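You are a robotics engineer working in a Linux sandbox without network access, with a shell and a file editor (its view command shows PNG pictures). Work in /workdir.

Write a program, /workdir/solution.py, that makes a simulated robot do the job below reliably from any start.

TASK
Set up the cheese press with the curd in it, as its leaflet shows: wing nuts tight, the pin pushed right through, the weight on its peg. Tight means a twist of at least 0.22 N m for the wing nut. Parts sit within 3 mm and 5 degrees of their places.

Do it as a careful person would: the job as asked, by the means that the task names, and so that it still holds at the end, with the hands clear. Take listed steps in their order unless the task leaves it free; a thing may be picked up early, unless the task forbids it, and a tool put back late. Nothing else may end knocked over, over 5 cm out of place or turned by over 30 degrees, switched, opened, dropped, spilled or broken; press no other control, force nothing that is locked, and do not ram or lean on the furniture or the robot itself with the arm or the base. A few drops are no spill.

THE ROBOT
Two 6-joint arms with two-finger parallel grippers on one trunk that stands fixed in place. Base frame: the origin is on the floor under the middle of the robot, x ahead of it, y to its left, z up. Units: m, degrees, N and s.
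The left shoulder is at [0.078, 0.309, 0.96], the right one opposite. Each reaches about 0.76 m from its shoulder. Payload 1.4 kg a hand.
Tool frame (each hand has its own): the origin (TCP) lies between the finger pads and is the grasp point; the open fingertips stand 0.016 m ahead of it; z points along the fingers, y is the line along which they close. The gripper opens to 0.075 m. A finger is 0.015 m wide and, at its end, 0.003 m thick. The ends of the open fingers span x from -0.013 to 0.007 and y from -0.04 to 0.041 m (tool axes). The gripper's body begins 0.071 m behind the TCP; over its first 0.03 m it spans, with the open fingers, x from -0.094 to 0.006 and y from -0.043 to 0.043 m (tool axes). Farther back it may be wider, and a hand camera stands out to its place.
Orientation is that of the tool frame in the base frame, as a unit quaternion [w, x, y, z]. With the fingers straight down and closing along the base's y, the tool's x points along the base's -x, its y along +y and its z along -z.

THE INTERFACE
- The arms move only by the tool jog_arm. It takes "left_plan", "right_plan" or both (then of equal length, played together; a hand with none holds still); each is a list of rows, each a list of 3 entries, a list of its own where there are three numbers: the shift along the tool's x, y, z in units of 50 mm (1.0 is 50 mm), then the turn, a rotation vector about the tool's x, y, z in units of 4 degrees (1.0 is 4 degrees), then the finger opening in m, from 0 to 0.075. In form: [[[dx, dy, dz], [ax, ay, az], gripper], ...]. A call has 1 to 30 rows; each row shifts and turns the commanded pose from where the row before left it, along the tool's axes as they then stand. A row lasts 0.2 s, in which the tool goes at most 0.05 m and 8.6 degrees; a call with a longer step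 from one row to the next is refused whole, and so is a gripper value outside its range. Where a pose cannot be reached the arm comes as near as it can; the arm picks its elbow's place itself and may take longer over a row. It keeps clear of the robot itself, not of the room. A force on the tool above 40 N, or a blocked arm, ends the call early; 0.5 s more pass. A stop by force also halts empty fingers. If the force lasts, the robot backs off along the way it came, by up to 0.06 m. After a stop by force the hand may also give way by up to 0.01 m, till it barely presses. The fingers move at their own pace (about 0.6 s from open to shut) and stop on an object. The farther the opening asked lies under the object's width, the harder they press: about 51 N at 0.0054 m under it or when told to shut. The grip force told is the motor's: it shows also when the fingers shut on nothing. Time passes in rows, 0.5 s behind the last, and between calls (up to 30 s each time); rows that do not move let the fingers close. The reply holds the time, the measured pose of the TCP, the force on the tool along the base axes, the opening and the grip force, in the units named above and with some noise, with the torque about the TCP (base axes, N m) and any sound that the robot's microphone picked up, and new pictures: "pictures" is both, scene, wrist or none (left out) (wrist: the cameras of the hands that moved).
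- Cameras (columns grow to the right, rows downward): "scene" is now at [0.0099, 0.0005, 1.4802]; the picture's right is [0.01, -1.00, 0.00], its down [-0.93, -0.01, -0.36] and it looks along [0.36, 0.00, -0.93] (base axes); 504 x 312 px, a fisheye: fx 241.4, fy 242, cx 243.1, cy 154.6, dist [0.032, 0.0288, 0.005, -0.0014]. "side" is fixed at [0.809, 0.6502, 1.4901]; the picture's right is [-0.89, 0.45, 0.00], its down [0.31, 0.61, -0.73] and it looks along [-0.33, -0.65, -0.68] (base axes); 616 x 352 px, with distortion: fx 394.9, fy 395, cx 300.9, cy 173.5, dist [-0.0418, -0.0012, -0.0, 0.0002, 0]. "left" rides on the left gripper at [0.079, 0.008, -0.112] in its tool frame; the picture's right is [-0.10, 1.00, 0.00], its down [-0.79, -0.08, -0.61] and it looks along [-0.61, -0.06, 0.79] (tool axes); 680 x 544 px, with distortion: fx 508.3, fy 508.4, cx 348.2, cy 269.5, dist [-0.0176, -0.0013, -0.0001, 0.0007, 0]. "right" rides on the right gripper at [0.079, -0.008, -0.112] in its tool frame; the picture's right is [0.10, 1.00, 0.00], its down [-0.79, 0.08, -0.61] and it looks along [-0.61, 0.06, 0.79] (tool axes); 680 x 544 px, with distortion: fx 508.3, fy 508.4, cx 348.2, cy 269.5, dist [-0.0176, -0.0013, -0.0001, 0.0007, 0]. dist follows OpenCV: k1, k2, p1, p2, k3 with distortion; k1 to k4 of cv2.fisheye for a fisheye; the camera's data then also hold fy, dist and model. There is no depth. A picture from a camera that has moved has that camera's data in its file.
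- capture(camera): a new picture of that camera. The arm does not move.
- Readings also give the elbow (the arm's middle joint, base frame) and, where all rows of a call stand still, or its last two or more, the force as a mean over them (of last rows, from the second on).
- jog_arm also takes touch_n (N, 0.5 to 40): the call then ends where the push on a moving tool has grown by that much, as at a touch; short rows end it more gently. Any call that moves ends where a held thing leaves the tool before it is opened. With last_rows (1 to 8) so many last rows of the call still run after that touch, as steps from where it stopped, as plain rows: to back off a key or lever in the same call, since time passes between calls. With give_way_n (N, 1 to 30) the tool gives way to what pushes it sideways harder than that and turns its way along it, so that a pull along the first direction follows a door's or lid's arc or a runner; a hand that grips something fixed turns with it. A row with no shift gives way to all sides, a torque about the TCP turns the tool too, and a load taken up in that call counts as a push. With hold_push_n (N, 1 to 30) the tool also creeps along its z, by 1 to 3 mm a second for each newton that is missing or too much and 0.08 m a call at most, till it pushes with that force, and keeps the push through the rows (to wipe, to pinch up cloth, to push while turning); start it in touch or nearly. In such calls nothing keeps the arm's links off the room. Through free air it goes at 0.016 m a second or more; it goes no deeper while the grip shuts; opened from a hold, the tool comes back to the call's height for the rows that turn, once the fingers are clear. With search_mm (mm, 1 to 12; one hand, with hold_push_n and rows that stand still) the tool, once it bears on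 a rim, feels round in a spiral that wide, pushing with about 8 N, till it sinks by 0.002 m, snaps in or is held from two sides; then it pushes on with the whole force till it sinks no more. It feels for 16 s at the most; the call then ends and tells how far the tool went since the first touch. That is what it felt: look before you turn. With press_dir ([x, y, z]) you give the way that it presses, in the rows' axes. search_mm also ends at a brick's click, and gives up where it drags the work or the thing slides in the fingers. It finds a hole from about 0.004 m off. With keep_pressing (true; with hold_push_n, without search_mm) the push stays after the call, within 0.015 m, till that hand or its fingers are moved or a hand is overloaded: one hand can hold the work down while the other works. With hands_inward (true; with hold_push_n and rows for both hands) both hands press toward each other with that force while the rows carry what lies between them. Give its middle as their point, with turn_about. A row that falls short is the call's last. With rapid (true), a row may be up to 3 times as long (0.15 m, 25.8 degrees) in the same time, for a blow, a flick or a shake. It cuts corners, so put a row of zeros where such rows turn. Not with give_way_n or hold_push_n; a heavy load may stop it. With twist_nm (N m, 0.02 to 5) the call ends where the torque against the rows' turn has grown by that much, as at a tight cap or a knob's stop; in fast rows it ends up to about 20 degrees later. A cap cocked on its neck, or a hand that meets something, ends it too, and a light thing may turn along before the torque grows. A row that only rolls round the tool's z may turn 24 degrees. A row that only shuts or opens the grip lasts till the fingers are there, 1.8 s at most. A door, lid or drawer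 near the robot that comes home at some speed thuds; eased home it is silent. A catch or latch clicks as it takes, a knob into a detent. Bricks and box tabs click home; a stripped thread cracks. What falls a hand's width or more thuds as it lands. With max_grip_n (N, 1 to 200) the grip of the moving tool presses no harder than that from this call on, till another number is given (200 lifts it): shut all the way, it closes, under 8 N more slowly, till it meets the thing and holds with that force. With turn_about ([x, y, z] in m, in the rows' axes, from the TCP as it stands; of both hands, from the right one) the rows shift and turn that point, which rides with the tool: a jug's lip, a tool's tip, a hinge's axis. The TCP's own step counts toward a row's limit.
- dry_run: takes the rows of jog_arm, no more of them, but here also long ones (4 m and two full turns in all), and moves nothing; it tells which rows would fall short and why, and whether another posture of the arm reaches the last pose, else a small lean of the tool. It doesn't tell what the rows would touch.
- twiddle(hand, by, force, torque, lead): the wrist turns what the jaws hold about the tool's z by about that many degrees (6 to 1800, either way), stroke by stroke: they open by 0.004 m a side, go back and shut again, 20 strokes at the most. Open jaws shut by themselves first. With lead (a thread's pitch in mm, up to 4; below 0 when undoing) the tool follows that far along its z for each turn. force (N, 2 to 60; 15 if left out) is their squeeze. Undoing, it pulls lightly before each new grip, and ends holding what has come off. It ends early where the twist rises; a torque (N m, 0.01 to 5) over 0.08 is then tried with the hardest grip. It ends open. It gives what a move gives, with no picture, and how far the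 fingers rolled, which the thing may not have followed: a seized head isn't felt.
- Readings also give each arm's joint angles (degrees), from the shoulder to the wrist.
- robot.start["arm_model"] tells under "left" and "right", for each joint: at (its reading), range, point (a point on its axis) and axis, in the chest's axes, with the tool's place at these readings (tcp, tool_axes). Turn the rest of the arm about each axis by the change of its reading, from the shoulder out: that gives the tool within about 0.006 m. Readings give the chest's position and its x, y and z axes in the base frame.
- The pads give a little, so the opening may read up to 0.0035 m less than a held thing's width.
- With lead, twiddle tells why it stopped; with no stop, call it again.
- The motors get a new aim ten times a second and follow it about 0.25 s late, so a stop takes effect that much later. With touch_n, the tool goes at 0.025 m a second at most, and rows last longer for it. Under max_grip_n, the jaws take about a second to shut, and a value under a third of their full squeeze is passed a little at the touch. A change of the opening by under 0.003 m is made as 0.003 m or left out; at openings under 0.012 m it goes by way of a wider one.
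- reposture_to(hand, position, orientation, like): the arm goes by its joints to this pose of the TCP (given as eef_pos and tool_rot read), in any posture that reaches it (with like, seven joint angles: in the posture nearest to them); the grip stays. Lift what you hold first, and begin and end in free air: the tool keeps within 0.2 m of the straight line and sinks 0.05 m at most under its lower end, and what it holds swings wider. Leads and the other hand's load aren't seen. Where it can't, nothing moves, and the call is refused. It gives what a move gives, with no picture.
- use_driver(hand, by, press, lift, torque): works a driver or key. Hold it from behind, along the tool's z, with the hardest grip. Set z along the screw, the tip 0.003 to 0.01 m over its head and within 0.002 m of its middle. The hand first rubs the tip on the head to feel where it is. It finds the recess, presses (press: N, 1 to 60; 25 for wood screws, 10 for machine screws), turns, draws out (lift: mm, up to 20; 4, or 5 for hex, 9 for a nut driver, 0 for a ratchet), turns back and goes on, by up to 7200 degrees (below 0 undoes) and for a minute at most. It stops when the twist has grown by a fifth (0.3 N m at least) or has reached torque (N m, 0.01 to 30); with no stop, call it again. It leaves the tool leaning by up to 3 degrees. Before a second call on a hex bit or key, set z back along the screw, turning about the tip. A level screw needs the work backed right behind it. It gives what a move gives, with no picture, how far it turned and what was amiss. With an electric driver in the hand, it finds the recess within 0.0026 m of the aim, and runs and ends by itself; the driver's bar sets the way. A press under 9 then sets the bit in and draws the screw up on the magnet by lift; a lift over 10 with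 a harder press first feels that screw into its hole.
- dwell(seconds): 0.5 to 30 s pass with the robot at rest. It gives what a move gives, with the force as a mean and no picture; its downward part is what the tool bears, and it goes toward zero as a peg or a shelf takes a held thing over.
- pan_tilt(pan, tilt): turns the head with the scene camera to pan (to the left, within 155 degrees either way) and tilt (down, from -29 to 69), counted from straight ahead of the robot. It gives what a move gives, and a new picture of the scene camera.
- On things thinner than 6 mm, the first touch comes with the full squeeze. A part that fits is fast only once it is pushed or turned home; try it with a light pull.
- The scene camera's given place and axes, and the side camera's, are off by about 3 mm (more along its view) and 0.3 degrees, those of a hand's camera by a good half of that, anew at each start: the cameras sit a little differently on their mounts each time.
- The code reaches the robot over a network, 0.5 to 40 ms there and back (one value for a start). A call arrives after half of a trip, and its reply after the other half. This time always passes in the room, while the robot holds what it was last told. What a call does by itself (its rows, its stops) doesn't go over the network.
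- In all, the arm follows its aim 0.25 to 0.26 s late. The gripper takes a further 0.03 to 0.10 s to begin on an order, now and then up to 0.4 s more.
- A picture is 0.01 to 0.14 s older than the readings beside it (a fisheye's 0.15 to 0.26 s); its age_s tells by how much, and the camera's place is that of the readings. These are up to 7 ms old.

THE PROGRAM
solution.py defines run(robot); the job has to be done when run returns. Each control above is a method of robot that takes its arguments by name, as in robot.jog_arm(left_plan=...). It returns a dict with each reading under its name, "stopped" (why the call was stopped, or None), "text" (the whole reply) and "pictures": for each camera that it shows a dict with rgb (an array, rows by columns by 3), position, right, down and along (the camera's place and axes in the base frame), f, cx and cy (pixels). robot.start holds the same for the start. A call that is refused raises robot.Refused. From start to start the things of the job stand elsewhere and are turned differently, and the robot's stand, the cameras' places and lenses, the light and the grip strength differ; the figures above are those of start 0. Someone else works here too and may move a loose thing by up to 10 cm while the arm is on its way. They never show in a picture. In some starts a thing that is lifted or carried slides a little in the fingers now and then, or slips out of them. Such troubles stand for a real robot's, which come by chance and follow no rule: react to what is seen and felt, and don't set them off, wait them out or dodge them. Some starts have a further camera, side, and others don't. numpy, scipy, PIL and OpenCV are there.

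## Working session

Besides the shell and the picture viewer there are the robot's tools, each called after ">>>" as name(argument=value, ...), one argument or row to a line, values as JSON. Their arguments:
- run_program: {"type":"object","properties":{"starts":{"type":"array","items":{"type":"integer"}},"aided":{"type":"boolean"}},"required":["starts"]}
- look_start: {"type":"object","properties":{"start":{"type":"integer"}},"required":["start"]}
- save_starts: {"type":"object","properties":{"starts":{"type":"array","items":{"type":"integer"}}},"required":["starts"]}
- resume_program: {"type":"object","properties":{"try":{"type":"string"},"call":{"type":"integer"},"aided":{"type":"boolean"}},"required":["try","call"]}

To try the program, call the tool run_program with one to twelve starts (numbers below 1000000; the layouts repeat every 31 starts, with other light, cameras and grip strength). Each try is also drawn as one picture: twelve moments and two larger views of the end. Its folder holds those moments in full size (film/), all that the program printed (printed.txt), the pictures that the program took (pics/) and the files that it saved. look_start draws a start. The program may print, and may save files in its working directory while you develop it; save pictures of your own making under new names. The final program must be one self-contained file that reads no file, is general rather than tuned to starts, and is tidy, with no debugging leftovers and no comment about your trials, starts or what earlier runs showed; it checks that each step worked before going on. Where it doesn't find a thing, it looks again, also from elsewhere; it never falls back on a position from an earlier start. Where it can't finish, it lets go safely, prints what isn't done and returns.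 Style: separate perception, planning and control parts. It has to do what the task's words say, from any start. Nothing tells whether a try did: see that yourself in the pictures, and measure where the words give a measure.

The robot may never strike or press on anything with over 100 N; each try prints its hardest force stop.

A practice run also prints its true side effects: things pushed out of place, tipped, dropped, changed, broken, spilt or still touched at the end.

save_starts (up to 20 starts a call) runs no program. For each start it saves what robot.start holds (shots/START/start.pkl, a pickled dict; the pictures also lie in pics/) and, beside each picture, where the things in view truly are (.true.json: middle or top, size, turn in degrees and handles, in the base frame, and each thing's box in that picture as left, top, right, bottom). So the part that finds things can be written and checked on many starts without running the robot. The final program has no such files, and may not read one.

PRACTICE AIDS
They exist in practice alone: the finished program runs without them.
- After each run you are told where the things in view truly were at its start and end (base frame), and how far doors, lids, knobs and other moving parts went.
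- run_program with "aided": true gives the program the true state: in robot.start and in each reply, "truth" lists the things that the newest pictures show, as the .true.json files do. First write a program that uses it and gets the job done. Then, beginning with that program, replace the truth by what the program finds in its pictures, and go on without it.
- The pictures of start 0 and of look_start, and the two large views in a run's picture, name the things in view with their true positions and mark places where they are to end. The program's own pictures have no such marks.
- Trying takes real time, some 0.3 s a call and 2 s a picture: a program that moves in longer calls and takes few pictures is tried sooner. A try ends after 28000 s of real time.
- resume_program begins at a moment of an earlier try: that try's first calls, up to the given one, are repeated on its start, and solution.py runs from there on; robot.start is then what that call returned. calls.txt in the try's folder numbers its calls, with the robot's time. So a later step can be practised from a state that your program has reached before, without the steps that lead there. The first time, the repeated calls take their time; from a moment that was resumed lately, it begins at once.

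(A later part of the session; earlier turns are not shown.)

```bash
cd /workdir && cat src/00_head.py src/10_parts.py src/15_chain.py
```

```text
"""Sets up the cheese press as its leaflet shows.

The file has five parts: geometry (shapes of the parts and of the robot), perception (where things
are), planning (how to take and place them), control (moving the arms) and the job itself.
Poses are 4x4 matrices; lengths are metres unless a table of sizes says millimetres.
"""
import itertools

import cv2
import numpy as np
from scipy.spatial import ConvexHull
from scipy.spatial.transform import Rotation

MM = 0.001
DEG = np.pi / 180
X, Y, Z = np.eye(3)
HANDS = ("left", "right")


class Trouble(Exception):
    """A step did not work out."""


def other_than(hand):
    return HANDS[hand == "left"]


# ======================================================================================
# Geometry
# ======================================================================================

def norm(v):
    return np.sqrt(np.sum(np.square(v), axis=-1))


def unit(v):
    return np.asarray(v) / np.maximum(norm(v), 1e-12)[..., None]


def rotation(vector):
    vector = np.asarray(vector, float)
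    return Rotation.from_rotvec(vector.reshape(-1, 3)).as_matrix().reshape(vector.shape + (3,))


def rotation_vector(matrix):
    return Rotation.from_matrix(matrix[..., :3, :3]).as_rotvec()


def pose_of(matrix=np.eye(3), place=(0, 0, 0)):
    matrix, place = np.asarray(matrix, float), np.asarray(place, float)
    out = np.zeros(np.broadcast_shapes(matrix.shape[:-2], place.shape[:-1]) + (4, 4))
    out[..., :3, :3], out[..., :3, 3], out[..., 3, 3] = matrix, place, 1
    return out


def shift(vector):
    return pose_of(place=vector)


def turn(vector, about=(0, 0, 0)):
    matrix, about = rotation(vector), np.asarray(about, float)
    return pose_of(matrix, about - (matrix @ about[..., None])[..., 0])


def inverse(pose):
    back = np.swapaxes(pose[..., :3, :3], -1, -2)
    return pose_of(back, -(back @ pose[..., :3, 3:])[..., 0])


def spin(pose, vectors):
    return vectors @ np.swapaxes(pose[..., :3, :3], -1, -2)


def carry(pose, points):
    points = np.asarray(points, float)
    return spin(pose, points) + (pose[..., None, :3, 3] if points.ndim > 1 else pose[..., :3, 3])


def angle_between(a, b):
    return np.arccos(np.clip(np.sum(unit(a) * unit(b), axis=-1), -1, 1))


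def align(a, b):
    """The least rotation vector that turns direction a into direction b."""
    return unit(np.cross(a, b)) * angle_between(a, b)[..., None]


def between(first, last, shares):
    """Poses on the straight way from one to another."""
    shares = np.asarray(shares)[:, None]
    turns = rotation(shares * rotation_vector(last @ inverse(first)))
    return pose_of(turns @ first[:3, :3], first[:3, 3] + shares * (last - first)[:3, 3])


def spaced(low, high, step):
    """Middles of the equal pieces, about step long, from low to high."""
    count = max(1, int(round(abs(high - low) / step)))
    return low + (high - low) * (np.arange(count) + 0.5) / count


def thinned(points, step):
    return points[np.unique(np.round(points / step), axis=0, return_index=True)[1]]


def grid(*axes):
    return np.array(list(itertools.product(*axes)), float)


class Hull:
    """A convex solid, given by its corners and the radius of its edges in millimetres."""

    def __init__(self, corners, stuff=None, soft=0.3):
        self.corners, self.stuff, self.soft = np.array(corners, float) * MM, stuff, soft * MM
        self.hull = ConvexHull(self.corners)
        self.planes = np.unique(self.hull.equations.round(7), axis=0)

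    def distance(self, points):
        beyond = points @ self.planes[:, :3].T + self.planes[:, 3]
        return beyond.max(axis=-1)

    def crossed(self, start, ray, grow):
        """Whether the stretches from start to start + ray pass through the solid."""
        room = grow - (start @ self.planes[:, :3].T + self.planes[:, 3])
        rate = ray @ self.planes[:, :3].T + 1e-12
        reach = room / rate
        return np.where(rate < 0, reach, 0).max(axis=1) < np.where(rate > 0, reach, 1).min(axis=1).clip(max=1)

    def edges(self, step):
        """Rows of point, tangent and the normals of the two faces that meet there."""
        hull, rows = self.hull, []
        for i, corners in enumerate(hull.simplices):
            for k, j in enumerate(hull.neighbors[i]):
                first, second = hull.equations[i, :3], hull.equations[j, :3]
                if i < j and first @ second < 0.999:
                    a, b = self.corners[np.delete(corners, k)]
                    rows += [[a + (b - a) * t, unit(b - a), first, second] for t in spaced(0, 1, step / norm(b - a))]
        return rows

    def stations(self, step):
        return []

    def skin(self, step):
        """Rows of point and normal, spread over the faces."""
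        rows = []
        for plane in self.planes:
            normal = plane[:3]
            face = self.corners[np.abs(self.corners @ normal + plane[3]) < 1e-6]
            u = unit(np.cross(normal, Z if abs(normal[2]) < 0.9 else X))
            v = np.cross(normal, u)
            flat = grid(*(spaced((face @ w).min(), (face @ w).max(), step) for w in (u, v)))
            points = flat @ [u, v] - plane[3] * normal
            rows += [[p, normal] for p in points[self.distance(points) < 1e-6]]
        return rows


class Tube:
    """A round solid with an optional bore, in millimetres, from low to high along its axis."""

    def __init__(self, diameter, low, high, stuff=None, bore=0, at=(0, 0, 0), axis=Z, soft=0.3):
        self.radius, self.bore, self.low, self.high = diameter / 2 * MM, bore / 2 * MM, low * MM, high * MM
        self.at, self.axis, self.stuff, self.soft = np.array(at, float) * MM, axis, stuff, soft * MM
        rim = self.spokes(self.radius, self.radius / 2) * self.radius
        self.corners = np.vstack([self.at + rim + axis * h for h in (self.low, self.high)])

    def spokes(self, radius, step):
        angles = spaced(0, 2 * np.pi, min(step / radius, 30 * DEG))[:, None]
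        return np.cos(angles) * np.roll(self.axis, 1) + np.sin(angles) * np.roll(self.axis, 2)

    def distance(self, points):
        points = points - self.at
        height = points @ self.axis
        out = np.sqrt(np.maximum(np.sum(points * points, axis=-1) - height * height, 0))
        across = np.maximum(out - self.radius, self.bore - out) if self.bore else out - self.radius
        along = np.maximum(self.low - height, height - self.high)
        return np.where((across > 0) & (along > 0), np.hypot(across, along), np.maximum(across, along))

    def crossed(self, start, ray, grow):
        start = start - self.at
        height, climb = start @ self.axis, ray @ self.axis + 1e-12
        ends = np.array([self.low - grow - height, self.high + grow - height]) / climb
        first, last = ends.min(axis=0).clip(min=0), ends.max(axis=0).clip(max=1)
        start, ray = start - height[:, None] * self.axis, ray - climb[:, None] * self.axis
        nearest = np.clip(-np.sum(start * ray, axis=1) / (np.sum(ray * ray, axis=1) + 1e-12), first, last)
        out = [norm(start + ray * t[:, None]) for t in (first, nearest, last)]
        hollow = np.maximum(out[0], out[2]) < self.bore - grow if self.bore else False
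        return (first < last) & (out[1] < self.radius + grow) & ~np.asarray(hollow)

    def circles(self, radius, facing, step):
        return [[self.at + spoke * radius + self.axis * height, np.cross(self.axis, spoke), self.axis * side,
                 spoke * facing]
                for height, side in ((self.low, -1), (self.high, 1)) for spoke in self.spokes(radius, step)]

    def edges(self, step):
        return self.circles(self.radius, 1, step) + (self.circles(self.bore, -1, step) if self.bore else [])

    def stations(self, step):
        """Rows of a point on the axis, the axis and the signed radius, for the two outlines."""
        return [np.r_[self.at + self.axis * h, self.axis, self.radius * side]
                for h in spaced(self.low + self.soft, self.high - self.soft, step) for side in (1, -1)]

    def skin(self, step):
        rows = [[self.at + spoke * radius + self.axis * h, spoke * facing]
                for radius, facing in ((self.radius, 1), (self.bore, -1)) if radius > step * (facing < 0)
                for h in spaced(self.low, self.high, step) for spoke in self.spokes(radius, step)]
        return rows + [[self.at + spoke * radius + self.axis * height, self.axis * side]
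                       for height, side in ((self.low, -1), (self.high, 1))
                       for radius in spaced(self.bore, self.radius, step) for spoke in self.spokes(radius, step)]


def box(x, y, z, stuff=None, soft=0.3):
    return Hull(grid(x, y, z), stuff, soft)


def both(half):
    return -half, half


class Shape:
    """Solids and the holes through them, with the edges and surface points that pictures show.

    Marks are small spots of another stuff that tell which way round the shape lies. A shiny shape
    has its stuff's colour only where it faces up.
    """

    def __init__(self, solids, holes=(), step=4, marks=(), shiny=False):
        self.solids, self.shiny, self.step, step = solids, shiny, step * MM, step * MM
        self.marks = [(np.array(point) * MM, stuff) for point, stuff in marks]
        self.corners = np.vstack([s.corners for s in solids])
        self.bounds = np.array([self.corners.min(axis=0), self.corners.max(axis=0)])
        self.middle = self.bounds.mean(axis=0)
        self.reach = norm(self.corners - self.middle).max()
        edges = [(row, s.soft) for s in solids for row in s.edges(step)]
        edges += [(row[:3] + row[2:3], 0) for hole in holes for row in hole.circles(hole.radius, -1, step / 2)]
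        rows, softs = np.array([row for row, _ in edges]), np.array([soft for _, soft in edges])
        bare = self.distance(rows[:, 0] + 0.3 * MM * (rows[:, 2] + rows[:, 3])) > -0.1 * MM
        self.edges, self.softs = rows[bare], softs[bare]
        self.stations = np.array([row for s in solids for row in s.stations(step)]).reshape(-1, 7)
        skin = [(row, s.stuff) for s in solids for row in s.skin(1.5 * step)]
        rows, stuffs = np.array([row for row, _ in skin]), np.array([stuff for _, stuff in skin])
        bare = self.distance(rows[:, 0] + MM * rows[:, 1]) > 0.5 * MM
        for hole in holes:
            bare &= hole.distance(rows[:, 0]) > MM
        self.skin, self.stuff = rows[bare], solids[0].stuff
        self.tinted = self.skin[stuffs[bare] == self.stuff]
        self.points = np.vstack([self.edges[:, 0], self.skin[:, 0]])
        self.sparse = thinned(self.points, 12 * MM)

    def distance(self, points):
        return np.min([s.distance(points) for s in self.solids], axis=0)

    def crossed(self, start, ray, grow):
        t = np.clip(np.sum((self.middle - start) * ray, axis=1) / np.sum(ray * ray, axis=1), 0, 1)
        near = norm(start + ray * t[:, None] - self.middle) < self.reach + grow
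        if near.any():
            near[near] = np.any([s.crossed(start[near], ray[near], grow) for s in self.solids], axis=0)
        return near


# ---- The parts. Sizes in millimetres; z is up as a part sits in the press. ----

TABLE_TOP = 0.74
DECK = 28
PRESS_AXIS = -36
ROD_SPAN = 88
RODS = (PRESS_AXIS - ROD_SPAN, PRESS_AXIS + ROD_SPAN)
ROD_TOP = 155
STUDS = grid(both(38.8), both(38.8)) + (PRESS_AXIS, 0)
PIVOT = (-35, 50.4)
LEVER_HOLE = (-103, 11)
LEVER_PEG = 97


def wing(side):
    outline = ((7, 2.8), (10.4, 2.8), (18.2, 13.3), (16.7, 17.8), (11.4, 17.1), (7, 10))
    return Hull([(side * x, y, z) for x, z in outline for y in both(1.7)], "brass", soft=1)


SHAPES = {
    "board": Shape([box(both(160), both(130), (0, 10), "green", soft=2)], step=10),
    "holder": Shape([box(both(14), both(14), (0, 16), "pale")], [Tube(15, 0, 16)], step=3),
    "base": Shape([box(both(150), both(65), (0, DECK), "pale", soft=3)]
                  + [Tube(8, DECK, ROD_TOP, at=(x, 0, 0), soft=1) for x in RODS]
                  + [Tube(7.6, DECK - 3, DECK + 7, at=(x, y, 0), soft=3) for x, y in STUDS], step=5,
                  marks=[((x, y, DECK + 4), "red") for x, y in STUDS] + [((x, 0, ROD_TOP - 5), "grey") for x in RODS]),
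    "dish": Shape([Tube(100, 0, 18, "grey", bore=95), Tube(95, 0, 4, "grey"), Tube(73, 4, 8, "grey", bore=69)],
                  step=6),
    "mould": Shape([Tube(67, 0, 52, "grey", bore=59.8), Tube(60, 0, 3, "grey")], step=5),
    "curd": Shape([Tube(54, 0, 40, "grey", soft=3)]),
    "follower": Shape([Tube(58, 0, 12, "red", soft=0.8), Tube(28, 12, 26, "red", soft=0.8)]),
    "pillar": Shape([Tube(25.7, 0, 92, "red", bore=9.2)], step=3),
    "bridge": Shape([box(both(104), both(19), (0, 16), "pale")]
                    + [box((PIVOT[0] - 11, PIVOT[0] + 11), (7.6 * s, 15.5 * s), (16, 61), "pale") for s in (1, -1)],
                    [Tube(d, 0, 16, at=(x, 0, 0)) for x, d in ((-ROD_SPAN, 9), (0, 14.8), (ROD_SPAN, 9))]
                    + [Tube(6.4, *ends, at=(PIVOT[0], 0, PIVOT[1]), axis=Y) for ends in ((-15.5, -7.6), (7.6, 15.5))]),
    "nut": Shape([Tube(16.9, 0, 11, "brass", bore=8.4), wing(1), wing(-1)], step=2),
    "plunger": Shape([Tube(13.8, 0, 45, "grey"), Tube(22, 45, 58, "grey", soft=3)], step=2.5, shiny=True),
    "lever": Shape([box(both(115), both(7), (0, 22), "red"), Tube(8, 22, 38, at=(LEVER_PEG, 0, 0))],
                   [Tube(6.4, -7, 7, at=(LEVER_HOLE[0], 0, LEVER_HOLE[1]), axis=Y)],
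                   marks=[((LEVER_PEG, 0, 37), "grey")]),
    "pin": Shape([Hull([(9.3 * np.cos(a), 9.3 * np.sin(a), z) for a in np.arange(6) * 60 * DEG for z in (0, 18)],
                       "brass"), Tube(6, -37, 0, "brass")], step=2.5),
    "weight": Shape([Tube(44, 0, 28, "dark", bore=9.2, soft=0.8)], step=3),
}

LEAFLET = Hull([(x, y, z) for x, z in ((-3, 0), (80, 280), (220, 0)) for y in both(230)])

COUNTS = {"base": 1, "dish": 1, "mould": 1, "curd": 1, "lever": 1, "bridge": 1, "follower": 1, "pillar": 2,
          "weight": 1, "pin": 1, "nut": 2, "holder": 1, "plunger": 1}
FLAT = ("board", "base", "holder")
ROUND = ("dish", "mould", "curd", "follower", "pillar", "plunger", "weight")
EITHER_END = ("curd", "pillar", "weight")

# The ways in which a part can lie, the usual one first: its own direction that then points down.
RESTS = {"dish": [-Z, Z], "mould": [-Z, X, Z], "curd": [-Z, X], "follower": [-Z, Z, X + Z], "pillar": [-Z, X],
         "bridge": [-Z, Y, -Y], "nut": [-Z, Y, Y - Z, Z], "plunger": [-Z, X - 0.08 * Z, Z], "lever": [-Z, Y, -Y],
         "pin": [Y, Z], "weight": [-Z, X], "board": [-Z], "base": [-Z], "holder": [-Z]}


def squashed_curd(width):
    """The curd's shape between fingers that close along its y."""
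    rim = Tube(54, 0, 40).spokes(27, 6) * [27.5, np.clip(width / 2 / MM, 20, 27), 0]
    return Shape([Hull(np.vstack([rim + Z * 2, rim + Z * 40]), "grey", 3)])


def symmetries(kind):
    """The turns that leave a part looking the same."""
    count = 24 if kind in ROUND else {"pin": 6, "holder": 4, "nut": 2, "board": 2}.get(kind, 1)
    turns = turn(Z * np.linspace(0, 2 * np.pi, count, endpoint=False)[:, None])
    return np.vstack([turns, turns @ turn(X * np.pi, SHAPES[kind].middle)]) if kind in EITHER_END else turns


def resting(kind, down):
    """The part's pose with that direction down, its middle over the origin and its foot at height nought."""
    shape = SHAPES[kind]
    pose = turn(align(down, -Z) if down[2] < 1 or down[0] else X * np.pi) @ shift(-shape.middle)
    return shift(-Z * carry(pose, shape.corners)[:, 2].min()) @ pose


# ---- The hand, in its tool frame. ----

WIDE_OPEN = 0.075
FINGERTIP = 0.016


def finger(side):
    """A finger whose pad lies in the plane y = 0."""
    cuts = ((16, -3, 0, 2.5), (-14, -31, 0.5, 6.5), (-58, -80, 2.5, 24.6))
    rings = [grid((back, 7.5), (side * inner, side * outer), [z]) for z, back, inner, outer in cuts]
    return Shape([Hull(np.vstack(pair)) for pair in zip(rings, rings[1:])], step=5)


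FINGERS = {side: finger(side) for side in (1, -1)}
PALM = Shape([box((-95, 7), both(43), (-86, -58)), Tube(58, -185, -86, at=(-44, 0, 0)),
              box((-15, 70), both(12), (-116, -104)), box((61, 97), both(26), (-128, -91))], step=8)


def hand_bodies(tool, gap):
    return [(PALM, tool)] + [(FINGERS[side], tool @ shift(Y * side * gap / 2)) for side in FINGERS]


def tool_axes(yaw, pitch, lean=0):
    """Fingers down, then leaned to the left, swung ahead by pitch and turned about the vertical."""
    yaw, pitch, lean = (np.asarray(angle, float)[..., None] for angle in (yaw, pitch, lean))
    return rotation(yaw * Z) @ rotation(-pitch * Y) @ rotation(lean * X) @ np.diag([-1.0, 1, -1])


class Chain:
    """Kinematics of one arm: a swivel, three parallel joints, a sideways joint and a roll.

    stand tells how the whole arm is displaced from where the robot reckons it to be.
    """

    JOINTS = [0, 1, 3, 4, 5, 6]

    def __init__(self, start, hand, stand=pose_of):
        self.stand = stand
        model, chest = start["arm_model"][hand], np.array(start["chest position"])
        self.rest = np.array(model["at"])[self.JOINTS] * DEG
        self.limits = np.array(model["range"])[self.JOINTS] * DEG
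        self.points = np.array(model["point"])[self.JOINTS] + chest
        self.axes = unit(np.array(model["axis"])[self.JOINTS])
        self.rest_pose = pose_of(Rotation.from_matrix(np.array(model["tool_axes"]).T).as_matrix(), model["tcp"] + chest)
        self.foot = self.points[0]
        wrist = self.points[4] + self.axes[4] * ((self.points[5] - self.points[4]) @ self.axes[4])
        self.wrist_in_tool = carry(inverse(self.rest_pose), wrist)
        self.outward = np.cross(self.axes[1], Z)
        self.bends = np.array([self.flat(p, self.outward) for p in (*self.points[1:4], wrist)])

    def flat(self, point, outward):
        """A point of the arm's plane as a complex number: outward + i * up."""
        return np.sum((point - self.foot) * outward, axis=-1) + 1j * point[..., 2]

    def links(self, joints):
        """How each link has moved from its rest pose."""
        moves = turn(self.axes * (joints - self.rest)[..., None], self.points)
        moves[..., 0, :, :] = self.stand() @ moves[..., 0, :, :]
        for i in range(1, 6):
            moves[..., i, :, :] = moves[..., i - 1, :, :] @ moves[..., i, :, :]
        return moves

    def tool(self, joints):
        return self.links(joints)[..., 5, :, :] @ self.rest_pose

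    def screws(self, joints):
        """Columns of the tool's twist (shift at the origin, turn) for each joint."""
        links = self.links(joints)
        axes, points = (links[:, :3, :3] @ self.axes[..., None])[..., 0], carry(links, self.points[:, None])[:, 0]
        return np.hstack([np.cross(points, axes), axes]).T

    def solve(self, poses):
        """Joint angles for tool poses, elbow up; NaN where out of reach. Limits are not applied."""
        def signed(a, b, axis):
            return np.arctan2(np.sum(np.cross(a, b) * axis, axis=-1), np.sum(a * b, axis=-1))

        poses = inverse(self.stand()) @ poses
        wrist = carry(poses, self.wrist_in_tool)
        outward = unit((wrist - self.foot) * [1, 1, 0])
        swivel = signed(self.outward, outward, self.axes[0])
        left = rotation(-swivel[..., None] * self.axes[0]) @ poses[..., :3, :3] @ self.rest_pose[:3, :3].T
        roll_axis, pitch_axis, side_axis = left @ self.axes[5], self.axes[3], self.axes[4]
        side = angle_between(roll_axis, pitch_axis) - angle_between(self.axes[5], pitch_axis)
        side = side * np.sign(np.cross(pitch_axis, self.axes[5]) @ side_axis)
        sideways = rotation(side[..., None] * side_axis)
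        pitch = signed(np.cross(pitch_axis, sideways @ self.axes[5]), np.cross(pitch_axis, roll_axis), pitch_axis)
        rolled = np.swapaxes(rotation(pitch[..., None] * pitch_axis) @ sideways, -1, -2) @ left
        roll = signed(side_axis, rolled @ side_axis, self.axes[5])
        upper, fore, last = np.diff(self.bends)
        span = self.flat(wrist, outward) - last * np.exp(-1j * pitch) - self.bends[0]
        cosine = (abs(upper) ** 2 + abs(span) ** 2 - abs(fore) ** 2) / (2 * abs(upper) * abs(span))
        elbow = abs(upper) * np.exp(1j * (np.angle(span) + np.arccos(np.clip(cosine, -1, 1))))
        first, second = np.angle(upper / elbow), np.angle(fore / (span - elbow))
        joints = self.rest + np.stack([swivel, first, second - first, pitch - second, side, roll], axis=-1)
        joints = (joints + np.pi) % (2 * np.pi) - np.pi
        return np.where((np.abs(cosine) < 1)[..., None], joints, np.nan)

    def balls(self, joints):
        """Centres and radii of balls that cover the forearm and the wrist."""
        elbow, pitch = self.points[2:4]
        wrist = carry(self.rest_pose, self.wrist_in_tool)
        cover = [(2, elbow + (pitch - elbow) * t, 0.045) for t in np.linspace(0, 1, 6)]
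        cover += [(3, wrist + self.axes[4] * 0.06, 0.045), (3, (wrist + pitch) / 2 + self.axes[4] * 0.04, 0.04)]
        links = self.links(joints)
        centres = [carry(links[..., link, :, :], centre) for link, centre, _ in cover]
        return np.stack(centres, axis=-2), np.array([radius for _, _, radius in cover])

    def knots(self, joints):
        """Points along the arm from the elbow to the fingers, and its camera."""
        on_hand = np.array([[0, 0, 0], [-0.044, 0, -0.08], [-0.044, 0, -0.13], [0.075, 0, -0.11]])
        return np.concatenate([self.balls(joints)[0], carry(self.tool(joints), on_hand)], axis=-2)

    def spare(self, joints):
        """The least angle left to a joint's end; the elbow stays bent."""
        room = np.minimum(joints - self.limits[:, 0], self.limits[:, 1] - joints).min(axis=-1)
        return np.nan_to_num(np.minimum(room, joints[..., 2] - 24 * DEG), nan=-np.pi)
```

```bash
cd /workdir && cat src/70_rig.py src/80_hands.py
```

```text
# ======================================================================================
# Control
# ======================================================================================

class Friction:
    """By how much each joint's command has to pass its aim: a droop, and a lead the way it is heading."""

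    def __init__(self):
        self.value = np.array([[0, -0.2, -0.2, 0, 0, 0], [0.43, 1.1, 1.05, 0.8, 0.82, 0.88]]).T * DEG
        self.doubt = np.tile(np.diag([0.3, 0.2]) ** 2, (6, 1, 1))

    def wander(self, share):
        self.doubt += min(share, 1) * np.diag([0.2, 0.07]) ** 2

    def learn(self, heading, lag, noise):
        """Takes in what the joints that moved still lag behind; noise is in degrees."""
        self.wander(0.08)
        rows = np.c_[np.abs(heading), heading]
        spread = (self.doubt @ rows[..., None])[..., 0]
        gain = spread / (np.sum(spread * rows, axis=1) + noise ** 2)[:, None]
        self.value += gain * np.clip(lag, -1.5 * DEG, 1.5 * DEG)[:, None]
        self.doubt -= gain[:, :, None] * spread[:, None]

    def droop(self):
        return self.value[:, 0]

    def lead(self):
        return self.value[:, 1].clip(0.15 * DEG, 2.2 * DEG)


class Stroke:
    """The last stretch to a pose of the tool.

    Friction lets a joint that hardly moves stop anywhere. So the hand turns a little while its foci
    go straight along the way: then every joint keeps moving, and the stroke ends alike each time.
    """

    LEAST = np.array([0.6, 1.4, 1.4, 1.1, 1.1, 1.1]) * DEG
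    TURNS = grid(*[np.linspace(-4, 4, 13) * DEG] * 3)

    def __init__(self, chain, tool, way, foci, length):
        self.way, self.focus, self.length, self.turn = way, foci.mean(axis=0), length, self.TURNS
        last, first, farthest = (chain.solve(self.before(tool, length * count)) for count in range(3))
        aside = norm(np.cross(np.cross(self.TURNS[:, None], spin(tool, foci - self.focus)), way)).max(axis=1)
        costs = (np.sum(np.maximum(1 - np.abs(last - first) / self.LEAST, 0) ** 2, axis=1) + (aside / 0.003) ** 2
                 + (norm(self.TURNS) / (14 * DEG)) ** 2 + 9 * (chain.spare(farthest) < 2 * DEG))
        self.turn = self.TURNS[np.argmin(np.nan_to_num(costs, nan=np.inf))]

    def before(self, tool, distance):
        """The tool's pose that far before the end."""
        return shift(-self.way * distance) @ turn(-self.turn * distance / self.length, carry(tool, self.focus)) @ tool


class Arm:
    """Turns wanted joint angles into rows.

    Friction keeps each joint behind its command, so the command leads by that much. A sway rocks the
    joints to and fro, which lets a part find its own way along a fit.
    """

    STIFFNESS = np.array([80, 80, 80, 10, 10, 10.0])
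    ROCK = np.array([1, 1, -1, 1, 1, 1])

    def __init__(self, start, hand):
        self.hand, self.limb, self.friction = hand, Limb(start, hand), Friction()
        self.chain, self.reckoned = self.limb.chain, self.limb.reckoned
        self.heading, self.play = np.zeros(6), np.zeros(6)
        self.opening, self.burden, self.posture = WIDE_OPEN, 0, None
        self.note(start)
        self.rest_command()

    def note(self, reading):
        read = self.reckoned.solve(read_tool(reading, self.hand))
        told = np.array(reading[self.hand + "_joint angles"])[Chain.JOINTS] * DEG
        read = read if np.abs(read - told).max() < DEG else told
        last, self.gap = self.posture, reading[self.hand + "_finger_gap"]
        self.posture = Posture(self.limb, read, self.play, self.gap)
        if last:
            self.posture.error.value = last.error.value * np.exp(-effort(last.read, read) / 1.5)
            self.friction.wander(effort(last.read, read))

    def rest_command(self):
        """After a stop the robot's command is where the arm stands."""
        self.command = self.posture.read.copy()
        self.command_pose = self.reckoned.tool(self.command)

    def joints(self):
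        return self.posture.joints()

    def tool(self):
        return self.posture.pose()

    def reaching(self, tools):
        joints = self.chain.solve(tools)
        if np.min(self.chain.spare(joints)) < 0.5 * DEG:
            raise Trouble(f"the {self.hand} arm does not reach")
        return joints

    def line(self, first, last, step):
        """Postures a step apart on the hand's straight way from one pose to another."""
        length = max(norm((last - first)[:3, 3]), 0.1 * norm(rotation_vector(last @ inverse(first))))
        return self.reaching(between(first, last, np.linspace(0, 1, int(length / step) + 2)[1:]))

    def exerting(self, joints, force, at, torque=(0, 0, 0)):
        """The extra lead with which the arm exerts a force at a point, and a torque."""
        return self.chain.screws(joints).T @ np.r_[force, np.cross(at, force) + torque] / self.STIFFNESS

    def command_for(self, joints, heading):
        """The command that brings the joints to these true angles, each heading this way or standing."""
        self.heading, self.play = heading, np.where(heading, heading, self.play)
        self.aim = joints - self.limb.bend(joints - self.joints() + self.posture.read, self.play) - self.posture.error.value
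        return (self.aim + self.friction.droop() + self.friction.lead() * heading
                + self.exerting(joints, Z * self.burden, self.chain.tool(joints)[:3, 3]))

    def rows_to(self, command, least=1):
        """Rows from the present command to a new one."""
        command, count = command.clip(*(self.chain.limits + [0.01, -0.01]).T), least
        while True:
            poses = self.reckoned.tool(np.linspace(self.command, command, count + 1))
            poses[0] = self.command_pose
            steps = inverse(poses[:-1]) @ poses[1:]
            shifts, turns = steps[:, :3, 3], rotation_vector(steps)
            size = max(norm(shifts).max() / 0.048, norm(turns).max() / (8.3 * DEG))
            if size <= 1:
                break
            count = max(count + 1, int(count * size))
        self.command, self.command_pose = command, poses[-1]
        return [[(s / 0.05).tolist(), (t / (4 * DEG)).tolist(), self.opening] for s, t in zip(shifts, turns)]

    def glide_rows(self, path, extras=None):
        """Rows through true joint angles; extras are added to the lead."""
        rows, reached = [], self.joints()
        for joints, extra in zip(path, np.zeros(len(path)) if extras is None else extras):
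            moving = np.abs(joints - reached) > 0.08 * DEG
            rows += self.rows_to(self.command_for(joints, np.sign(joints - reached) * moving) + extra)
            reached = np.where(moving, joints, reached)
        return rows + self.still(1)

    def stroke_rows(self, first, last):
        """Rows that bring the joints to rest at one posture and then, all together, to another."""
        heading = np.sign(last - first)
        rows = self.glide_rows([first]) + self.rows_to(self.command_for(first, heading))
        return rows + self.rows_to(self.command_for(last, heading), 3) + self.still(2)

    def sway_rows(self, path, sizes, extra=0):
        """Rows that rock about each posture of the path in turn, by so many times the lead."""
        rows, self.play = [], np.zeros(6)
        for beat, (joints, size) in enumerate(zip(path, sizes)):
            rock = (-1) ** beat * size * self.ROCK * self.friction.lead()
            rows += self.rows_to(self.command_for(joints, np.zeros(6)) + extra + rock) + self.still(1)
        return rows + self.rows_to(self.command_for(path[-1], np.zeros(6)) + extra)

    def scrub_rows(self, joints, heading, focus, way, push, sideways):
        """Rows that keep pushing along the way while a sideways force of these sizes goes round."""
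        across = unit(np.cross(way, Z if abs(way[2]) < 0.7 else X))
        forces = push * way + sideways[:, None] * (rotation(way * np.arange(len(sideways))[:, None] * 60 * DEG) @ across)
        command = self.command_for(joints, heading * [0, 1, 1, 0, 0, 0])
        return [row for force in forces for row in self.rows_to(command + self.exerting(joints, force, focus))]

    def learn(self, noise):
        """To be called after a move through free air."""
        self.friction.learn(self.heading, self.aim - self.posture.read, noise)

    def still(self, count):
        return [[[0, 0, 0], [0, 0, 0], self.opening]] * count


class Rig:
    """The robot's calls, with the latest readings kept in the arms."""

    def __init__(self, robot):
        self.robot, self.reading = robot, robot.start
        self.arms = {hand: Arm(robot.start, hand) for hand in HANDS}
        self.lenses = {hand: Lens(robot.start["pictures"][hand]) for hand in HANDS}

    def postures(self):
        return {hand: arm.posture for hand, arm in self.arms.items()}

    def note(self, reading):
        self.reading = reading
        for arm in self.arms.values():
            arm.note(reading)

    def send(self, arm, rows, may_stop=False, **options):
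        """Plays the rows; False if the robot ended them early."""
        for first in range(0, len(rows), 30):
            self.note(self.robot.jog_arm(**{arm.hand + "_plan": rows[first:first + 30]}, pictures="none", **options))
            if self.reading["stopped"] or "out of reach" in self.reading["text"]:
                arm.rest_command()
                if not may_stop:
                    raise Trouble(f"the {arm.hand} arm stopped: {self.reading['stopped'] or 'out of reach'}")
                return False
        return True

    def travel(self, arm, stops):
        """A long move through free air, which slows down at its end."""
        last = stops[-2] if len(stops) > 1 else arm.joints()
        ease = min(0.5, 0.04 / (effort(last, stops[-1]) + 1e-9))
        self.send(arm, arm.glide_rows([*stops[:-1], stops[-1] + (last - stops[-1]) * ease, stops[-1]]))
        arm.learn(0.5)

    def glide(self, arm, tool, step=0.008):
        """A straight move of the hand."""
        self.send(arm, arm.glide_rows(arm.line(arm.tool(), tool, step)) + arm.still(1))

    def advance(self, arm, vector, step=0.005):
        self.glide(arm, shift(vector) @ arm.tool(), step)

    def stroke(self, arm, stroke, tool, short=0):
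        """Makes the stroke to a pose, or rehearses it in free air, ending this far short of the pose."""
        ends = arm.reaching(np.array([stroke.before(tool, short + stroke.length), stroke.before(tool, short)]))
        self.send(arm, arm.stroke_rows(*ends))
        if short:
            arm.learn(0.1)

    def sway(self, arm, first, last, step=0.003, size=1.2):
        """A straight move that gives way to a light touch."""
        path = arm.line(first, last, step)
        self.send(arm, arm.sway_rows([*path, *path[[-1] * 3]], [size] * len(path) + [1, 0.8, 0.5]))

    def grip(self, arm, opening, force=None):
        arm.opening = opening
        self.send(arm, arm.still(3), **({"max_grip_n": force} if force else {}))

    def relax(self, arm):
        """Stops pressing on what the hand touches."""
        self.send(arm, arm.rows_to(arm.command_for(arm.joints(), np.zeros(6))))

    def look(self, hand):
        picture = self.robot.capture(camera=hand)["pictures"][hand]
        return View(picture, self.arms[hand].limb.camera, self.postures())

    def look_from_head(self, pan=0, tilt=62):
        self.note(self.robot.pan_tilt(pan=pan, tilt=tilt))
        self.note(self.robot.dwell(seconds=0.5))
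        picture = self.robot.capture(camera="scene")["pictures"]["scene"]
        return View(picture, Frame(read_camera(picture), spread_of(4, 0.35)), self.postures())


class Hands:
    """What the two hands can do with the things of a scene."""

    PARK = np.array([-22, 4, 98, 75, 90, 0]) * DEG

    def __init__(self, robot):
        self.rig = Rig(robot)
        self.arms = self.rig.arms
        self.scene = Scene({hand: arm.limb for hand, arm in self.arms.items()})

    def space(self, arm, **options):
        return Space(self.scene, arm.hand, self.rig.postures(), **options)

    def move(self, arm, joints, close=()):
        """Goes round what is in the way."""
        probes = hand_probes(max(arm.gap, arm.opening), self.scene.held(arm.hand))
        stops = self.space(arm, close=[*close, *self.nearby(arm, probes)]).route(arm.joints(), joints, probes)
        if stops is None:
            raise Trouble(f"the {arm.hand} arm finds no free way")
        self.rig.travel(arm, stops)

    def nearby(self, arm, probes):
        points = carry(arm.tool(), probes)
        return [thing for thing in self.scene.things if thing.parent not in HANDS
                and thing.shape.distance(carry(inverse(thing.pose()), points)).min() < 0.01]

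    def park(self, *arms):
        for arm in arms or self.arms.values():
            if effort(arm.joints(), self.PARK) > 0.15:
                self.move(arm, self.PARK)

    # ---- Looking ----

    def look_round(self, count):
        """Pictures of the whole table from both hands, taken from above whatever may stand on it."""
        scene, views = self.scene, []
        cells = np.pad(scene.cells(0.03), ((0, 0), (0, 1)), constant_values=TABLE_TOP + 0.02)
        middle = np.mean([board.middle()[1] for board in scene.all("board")])
        for hand, arm in self.arms.items():
            own = cells[((cells[:, 1] - middle) * arm.limb.side > -0.12) & (cells[:, 0] < 0.77)]
            for joints in survey_postures(self.space(arm), self.rig.lenses[hand], own, arm.joints(), count, scene.rng):
                self.move(arm, joints)
                views.append(self.rig.look(hand))
            self.park(arm)
        return views

    def watch(self, arm, points, eyes, distances, later=(), screens=()):
        """Takes the hand's camera to where it shows the points, across the way in which the eyes look."""
        postures = self.rig.postures()
        screens = [*screens, *postures[other_than(arm.hand)].bodies()]
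        for joints in viewpoints(self.space(arm, later=later), self.rig.lenses[arm.hand], points, screens, eyes,
                                 self.scene.rng, distances)[:10]:
            if self.space(arm).route(arm.joints(), joints, hand_probes(WIDE_OPEN)):
                try:
                    self.move(arm, joints)
                    return True
                except Trouble:
                    self.park(arm)
        return False

    def inspect(self, thing, radius):
        """Looks for a thing from two or three sides, within a radius of where it was."""
        middle, views = thing.middle(), []
        arm = min(self.arms.values(), key=lambda arm: norm(arm.chain.foot - middle))
        self.park(self.arms[other_than(arm.hand)])
        arm.opening = WIDE_OPEN
        points = np.vstack([carry(thing.pose(), at_most(thing.shape.sparse, 24)[0]),
                            middle + grid(*[both(radius / 2)] * 2, [0])])
        screens = [(t.shape, t.pose()) for t in self.scene.things if t is not thing and t.kind != "board"]
        far = 0.2 + 0.6 * (radius + thing.shape.reach)
        for count in range(3):
            if self.watch(arm, points, [view.pose()[:3, 3] for view in views], (far, far + 0.1), screens=screens):
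                views.append(self.rig.look(arm.hand))
            if count and views and self.scene.locate(thing, views, radius):
                return True
        return False

    # ---- Taking and letting go ----

    def reach_for(self, arm, thing, take):
        """Brings the open fingers round a thing; False if it is no longer where it was."""
        def tool():
            return thing.pose() @ take.take

        def seen(reaches):
            view = self.rig.look(arm.hand)
            self.scene.follow([view], [thing.parent, thing] if thing.parent else [thing], reaches=reaches)
            return self.scene.fit(thing, [view]) > 0.3

        def miss(short):
            return norm(carry(arm.tool(), stroke.focus) - carry(stroke.before(tool(), short), stroke.focus))

        self.park(self.arms[other_than(arm.hand)])
        arm.opening = take.pinch.opening
        self.move(arm, arm.reaching(tool() @ shift(-Z * BACK)), [thing])
        if not seen((12, 6, 3)):
            return False
        thing.recentre()
        stroke = Stroke(arm.chain, tool(), tool()[:3, 2], grid([0], both(arm.opening / 2), [FINGERTIP]), 0.028)
        for allowed in np.linspace(2, 3.5, 6) * MM:
            self.rig.stroke(arm, stroke, tool(), stroke.length)
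            if not seen((8, 4, 3)):
                return False
            if miss(stroke.length) < allowed + MM:
                self.rig.stroke(arm, stroke, tool())
                if not seen((6, 3)) or miss(0) < allowed:
                    return True
                self.rig.glide(arm, stroke.before(tool(), BACK))
        raise Trouble(f"the fingers do not get round the {thing.kind}")

    def pick(self, thing, take):
        """Takes a thing and lifts it; False if it is no longer where it was."""
        arm = self.arms[take.hand]
        if not self.reach_for(arm, thing, take):
            return False
        tool = arm.tool()
        self.rig.grip(arm, 0, SQUEEZE.get(thing.kind, 25))
        take.attach(thing, tool, arm.gap)
        arm.burden = BURDEN.get(thing.kind, 0)
        self.rig.advance(arm, Z * BACK, 0.008)
        view = self.rig.look(arm.hand)
        self.scene.follow([view], [thing], [thing], (12, 6, 3))
        if self.scene.fit(thing, [view]) < 0.3:
            raise Trouble(f"the {thing.kind} is not in the hand as it should be")
        return True

    def let_go(self, arm):
        """Opens the fingers a little and draws them back."""
        arm.burden = 0
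        self.rig.relax(arm)
        self.rig.grip(arm, min(WIDE_OPEN, arm.gap + 0.016))
        self.rig.advance(arm, -0.035 * arm.tool()[:3, 2], 0.007)

    def put_down(self, arm, stage):
        thing = self.scene.held(arm.hand)
        costs = stage.table(self.space(arm), inverse(thing.local())[None], arm.gap)[0]
        pose = stage.poses[np.argmin(costs)]
        tool = shift(-Z * 0.002) @ pose @ inverse(thing.local())
        self.move(arm, arm.reaching(shift(Z * 0.035) @ tool), [thing])
        stroke = Stroke(arm.chain, tool, -Z, carry(thing.local(), thing.shape.middle)[None], 0.016)
        self.rig.stroke(arm, stroke, tool, stroke.length)
        self.scene.follow([self.rig.look(arm.hand)], [thing])
        self.rig.stroke(arm, stroke, shift(-Z * 0.002) @ pose @ inverse(thing.local()))
        thing.assume(pose, FREE)
        self.let_go(arm)

    # ---- Fitting parts ----

    def present(self, arm, seat):
        """Brings the held part in front of its seat, and the other hand's camera to see it there."""
        scene, thing, watcher = self.scene, self.scene.held(arm.hand), self.arms[other_than(arm.hand)]
        docking = Docking(self.space(arm, close=scene.press()), thing, scene.all(seat.host)[0], seat, arm.gap)
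        self.move(arm, arm.reaching(docking.tool(seat.depth + 0.025)), scene.press())
        self.measure(docking, [arm.hand], 14)
        self.rig.glide(arm, docking.tool(seat.depth + 0.015))
        later = arm.chain.solve(np.array([docking.tool(docking.drop), docking.tool(docking.drop) @ shift(-Z * 0.035)]))
        screens = [(t.shape, t.pose(self.rig.postures())) for t in scene.press() + [thing]]
        eye = arm.limb.camera.pose(self.rig.postures())[:3, 3]
        watcher.opening = WIDE_OPEN
        if self.watch(watcher, docking.sights(scene.press()), [eye], (0.22, 0.48), np.nan_to_num(later), screens):
            docking.eyes = HANDS
        self.measure(docking, docking.eyes, 14)
        return docking

    def measure(self, docking, hands=None, reach=8):
        """Looks how the held part stands to its seat."""
        scene, thing = self.scene, docking.thing
        views, things = [self.rig.look(hand) for hand in hands or docking.eyes], scene.press() + [thing]
        scene.follow(views, [*scene.all("base"), thing], things, (reach, reach // 2))
        scene.follow(views, things, things, (3, 3))
        return docking.errors(self.rig.postures())

    def enter(self, arm, docking):
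        """Lines the part up in front of its fit and makes the stroke that brings it in."""
        seat = docking.seat
        inside = max(seat.depth - seat.entry, docking.drop - 0.5 * MM)
        stroke = Stroke(arm.chain, docking.tool(inside), -docking.way(), carry(docking.thing.local(), seat.foci),
                        seat.entry + 0.011)
        for allowed in np.linspace(0.8, 1.6, 5) * MM:
            self.rig.stroke(arm, stroke, docking.tool(inside), seat.entry + 0.006)
            if self.measure(docking)[1] < allowed:
                break
        self.rig.stroke(arm, stroke, docking.tool(inside))

    def insert(self, arm, docking):
        """Brings the part in, as far as it is to go before it is let go."""
        depth, end = docking.seat.depth, docking.drop
        for allowed in np.linspace(1.2, 2.6, 8) * MM:
            self.enter(arm, docking)
            last, (lift, aside, _) = depth - MM, self.measure(docking)
            while end + 0.0015 < lift < last - MM:
                last = lift
                self.rig.sway(arm, docking.tool(lift), docking.tool(max(end - 0.003, lift - 0.06)), 0.004)
                lift, aside, _ = self.measure(docking)
            if lift < end + 0.002 and aside < allowed:
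                return
            self.rig.advance(arm, docking.way() * (depth + 0.01 - lift))
        raise Trouble(f"the {docking.thing.kind} does not go into its place")

    def leave(self, arm, docking):
        """Lets go of a part in its seat."""
        docking.settle(self.rig.postures())
        self.let_go(arm)

    def drag(self, base, take, way):
        arm = self.arms[take.hand]
        if not self.reach_for(arm, base, take):
            return
        self.rig.grip(arm, 0, SQUEEZE["base"])
        path = arm.line(arm.tool(), shift(way) @ arm.tool(), 0.008)
        extras = [arm.exerting(joints, 5 * unit(way), arm.chain.tool(joints)[:3, 3]) for joints in path]
        self.rig.send(arm, arm.glide_rows(path, extras) + arm.still(1))
        self.let_go(arm)
```

```bash
cd /workdir && grep -E "NUT|after|lag/|turning" runs/031_start2/printed.txt | cut -c1-200; tail -3 runs/031_start2/calls.txt
```

```text
908 turning right 7.577994116573686 -29.999999999999996 [ 2.6  0.  -9.7]
922 NUT 0 7.056716307778155 149.80642622169063 angle 180.0 base [373.6  76.8] 7.0541081162391155
936  lag/torque/z 1.0/0.07/0.3 0.7/0.08/0.3 1.1/0.12/0.3 1.0/0.11/0.1 0.7/0.11/-0.4 0.8/0.11/-0.3 0.9/0.12/-0.3 0.8/0.08/-0.3 0.6/0.06/-0.5
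936  after 6.437232052614039 slip 4.063885239209181
952 NUT 1 6.386464034566441 -16.817093980401083 angle 180.0 base [373.5  76.9] 7.05613900867531
967  lag/torque/z 0.7/0.08/0.5 0.7/0.11/0.8 0.8/0.12/0.6 1.0/0.07/0.7 0.9/0.12/0.6 0.6/0.11/-0.0 0.8/0.11/0.1 1.0/0.10/0.0 0.9/0.09/-0.0
967  after 5.929031434334875 slip 1.8071688896100682
983 NUT 2 5.830481880792826 172.03423084939828 angle 180.0 base [373.4  76.7] 6.98493608028594
997  lag/torque/z 0.8/0.08/0.8 0.8/0.10/1.0 0.9/0.12/0.8 0.8/0.12/0.7 0.7/0.10/0.6 0.9/0.09/-0.0 0.8/0.12/0.1 0.7/0.02/0.1 0.8/0.08/0.1
997  after 5.229776386071694 slip 1.9499679885566508
1008 NUT 3 5.232886579397911 -7.066979604116608 angle 23.984198837954935 base [373.6  77.2] 7.082869580402714
1014  lag/torque/z 0.9/0.09/-0.0 0.7/0.10/-0.3
1014  after 4.333503681847817 slip 358.30797605298585
1029 NUT 4 5.204073157091704 -27.652261952274653 angle 177.2567976109143 base [373.6  77. ] 7.061040243274783
1044  lag/torque/z 0.7/0.10/0.6 0.7/0.09/0.4 0.8/0.11/0.3 0.8/0.12/0.1 0.7/0.12/-0.3 0.8/0.11/-0.3 0.5/0.11/-0.2 0.5/0.10/-0.1 0.6/0.05/-0.4
1044  after 4.673856321475323 slip 2.7898272640265986
1060 NUT 5 4.542383705938624 168.9044933289912 angle 180.0 base [373.7  76.6] 6.896352630943014
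1075  lag/torque/z 1.0/0.05/0.7 0.7/0.09/0.5 0.9/0.11/0.3 0.6/0.09/0.4 0.7/0.14/1.2 0.7/0.11/0.1 0.9/0.13/0.0 0.7/0.08/0.0 0.9/0.09/0.1
1075  after 3.8309818298633003 slip 357.01166437718314
1091 NUT 6 3.8641751251601297 -6.28005208984708 angle 180.0 base [373.5  77. ] 7.053755386222584
1105  lag/torque/z 0.9/0.07/0.5 0.9/0.08/0.7 1.0/0.08/0.6 0.6/0.09/0.6 0.5/0.10/0.3 0.8/0.11/0.1 0.8/0.09/-0.1 0.6/0.07/0.1 0.8/0.07/0.1
1105  after 3.462951132683023 slip 2.75318360134105
1116 NUT 7 3.3504847653227365 175.69800845431214 angle 26.47313151149397 base [373.7  77.2] 7.0526647733453265
1122  lag/torque/z 0.8/0.08/-0.1 0.5/0.05/-0.0
1122  after 3.205826444800941 slip 2.12723288362286
1138 NUT 8 3.3594073888144615 149.95091279527537 angle 180.0 base [373.3  76.2] 6.794925251269501
1152  lag/torque/z 0.9/0.09/0.5 0.9/0.10/0.8 0.7/0.11/1.1 0.9/0.11/0.8 0.8/0.08/0.4 0.6/0.09/0.4 0.7/0.11/0.5 0.7/0.09/0.7 0.7/0.05/0.5
1152  after 2.749221935987811 slip 1.4085039179333199
1168 NUT 9 2.6515232811848977 -17.561093763796833 angle 180.0 base [373.5  76.3] 6.887157288229539
1183  lag/torque/z 0.8/0.08/0.3 0.8/0.12/0.6 0.6/0.10/0.8 0.9/0.12/0.5 0.8/0.10/0.8 0.7/0.10/0.3 0.3/0.10/0.3 0.6/0.09/0.2 0.7/0.08/-0.0
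1183  after 2.27670604417185 slip 2.146172383250132
1198 NUT 10 2.0719670325385353 174.606458920454 angle 180.0 base [373.3  76.9] 6.990760548305901
1213  lag/torque/z 0.7/0.13/0.1 0.6/0.06/0.4 0.4/0.08/0.5 0.5/0.15/0.5 0.7/0.10/0.3 0.5/0.09/-0.2 0.7/0.10/0.0 0.7/0.11/-0.2 0.7/0.09/-0.2
1213  after 1.5570140794989307 slip 3.07476990843017
1224 NUT 11 1.5357909551196869 -3.749416832975131 angle 27.68122882888419 base [373.9  77.3] 7.057016305683398
1229  lag/torque/z 0.5/0.11/-0.4 0.7/0.12/-0.2
1229  after 1.2678451790032463 slip 2.7624823529196862
1245 NUT 12 1.3360161113052937 -29.85517756738802 angle 180.0 base [373.5  76.5] 6.915901961896217
1260  lag/torque/z 0.5/0.11/0.6 0.9/0.10/0.7 0.7/0.08/1.0 0.9/0.08/0.6 0.8/0.11/-0.1 0.7/0.10/-0.1 0.7/0.09/0.1 0.8/0.07/0.0 0.8/0.05/-0.0
1260  after 0.8382853454983463 slip 2.155640154025093
1276 NUT 13 0.7348537382048104 162.76736399685194 angle 180.0 base [373.2  76.5] 6.896213277563695
1290  lag/torque/z 0.9/0.07/0.8 0.8/0.16/0.9 0.5/0.12/0.8 0.7/0.10/0.2 0.6/0.08/0.5 0.8/0.11/-0.0 0.9/0.10/-0.2 0.7/0.08/-0.3 0.7/0.10/-0.4
1290  after 0.36815475968421385 slip 0.6969452280908467
724 1291.3 s jog_arm
725 1292.7 s jog_arm
726 1294.8 s jog_arm
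```

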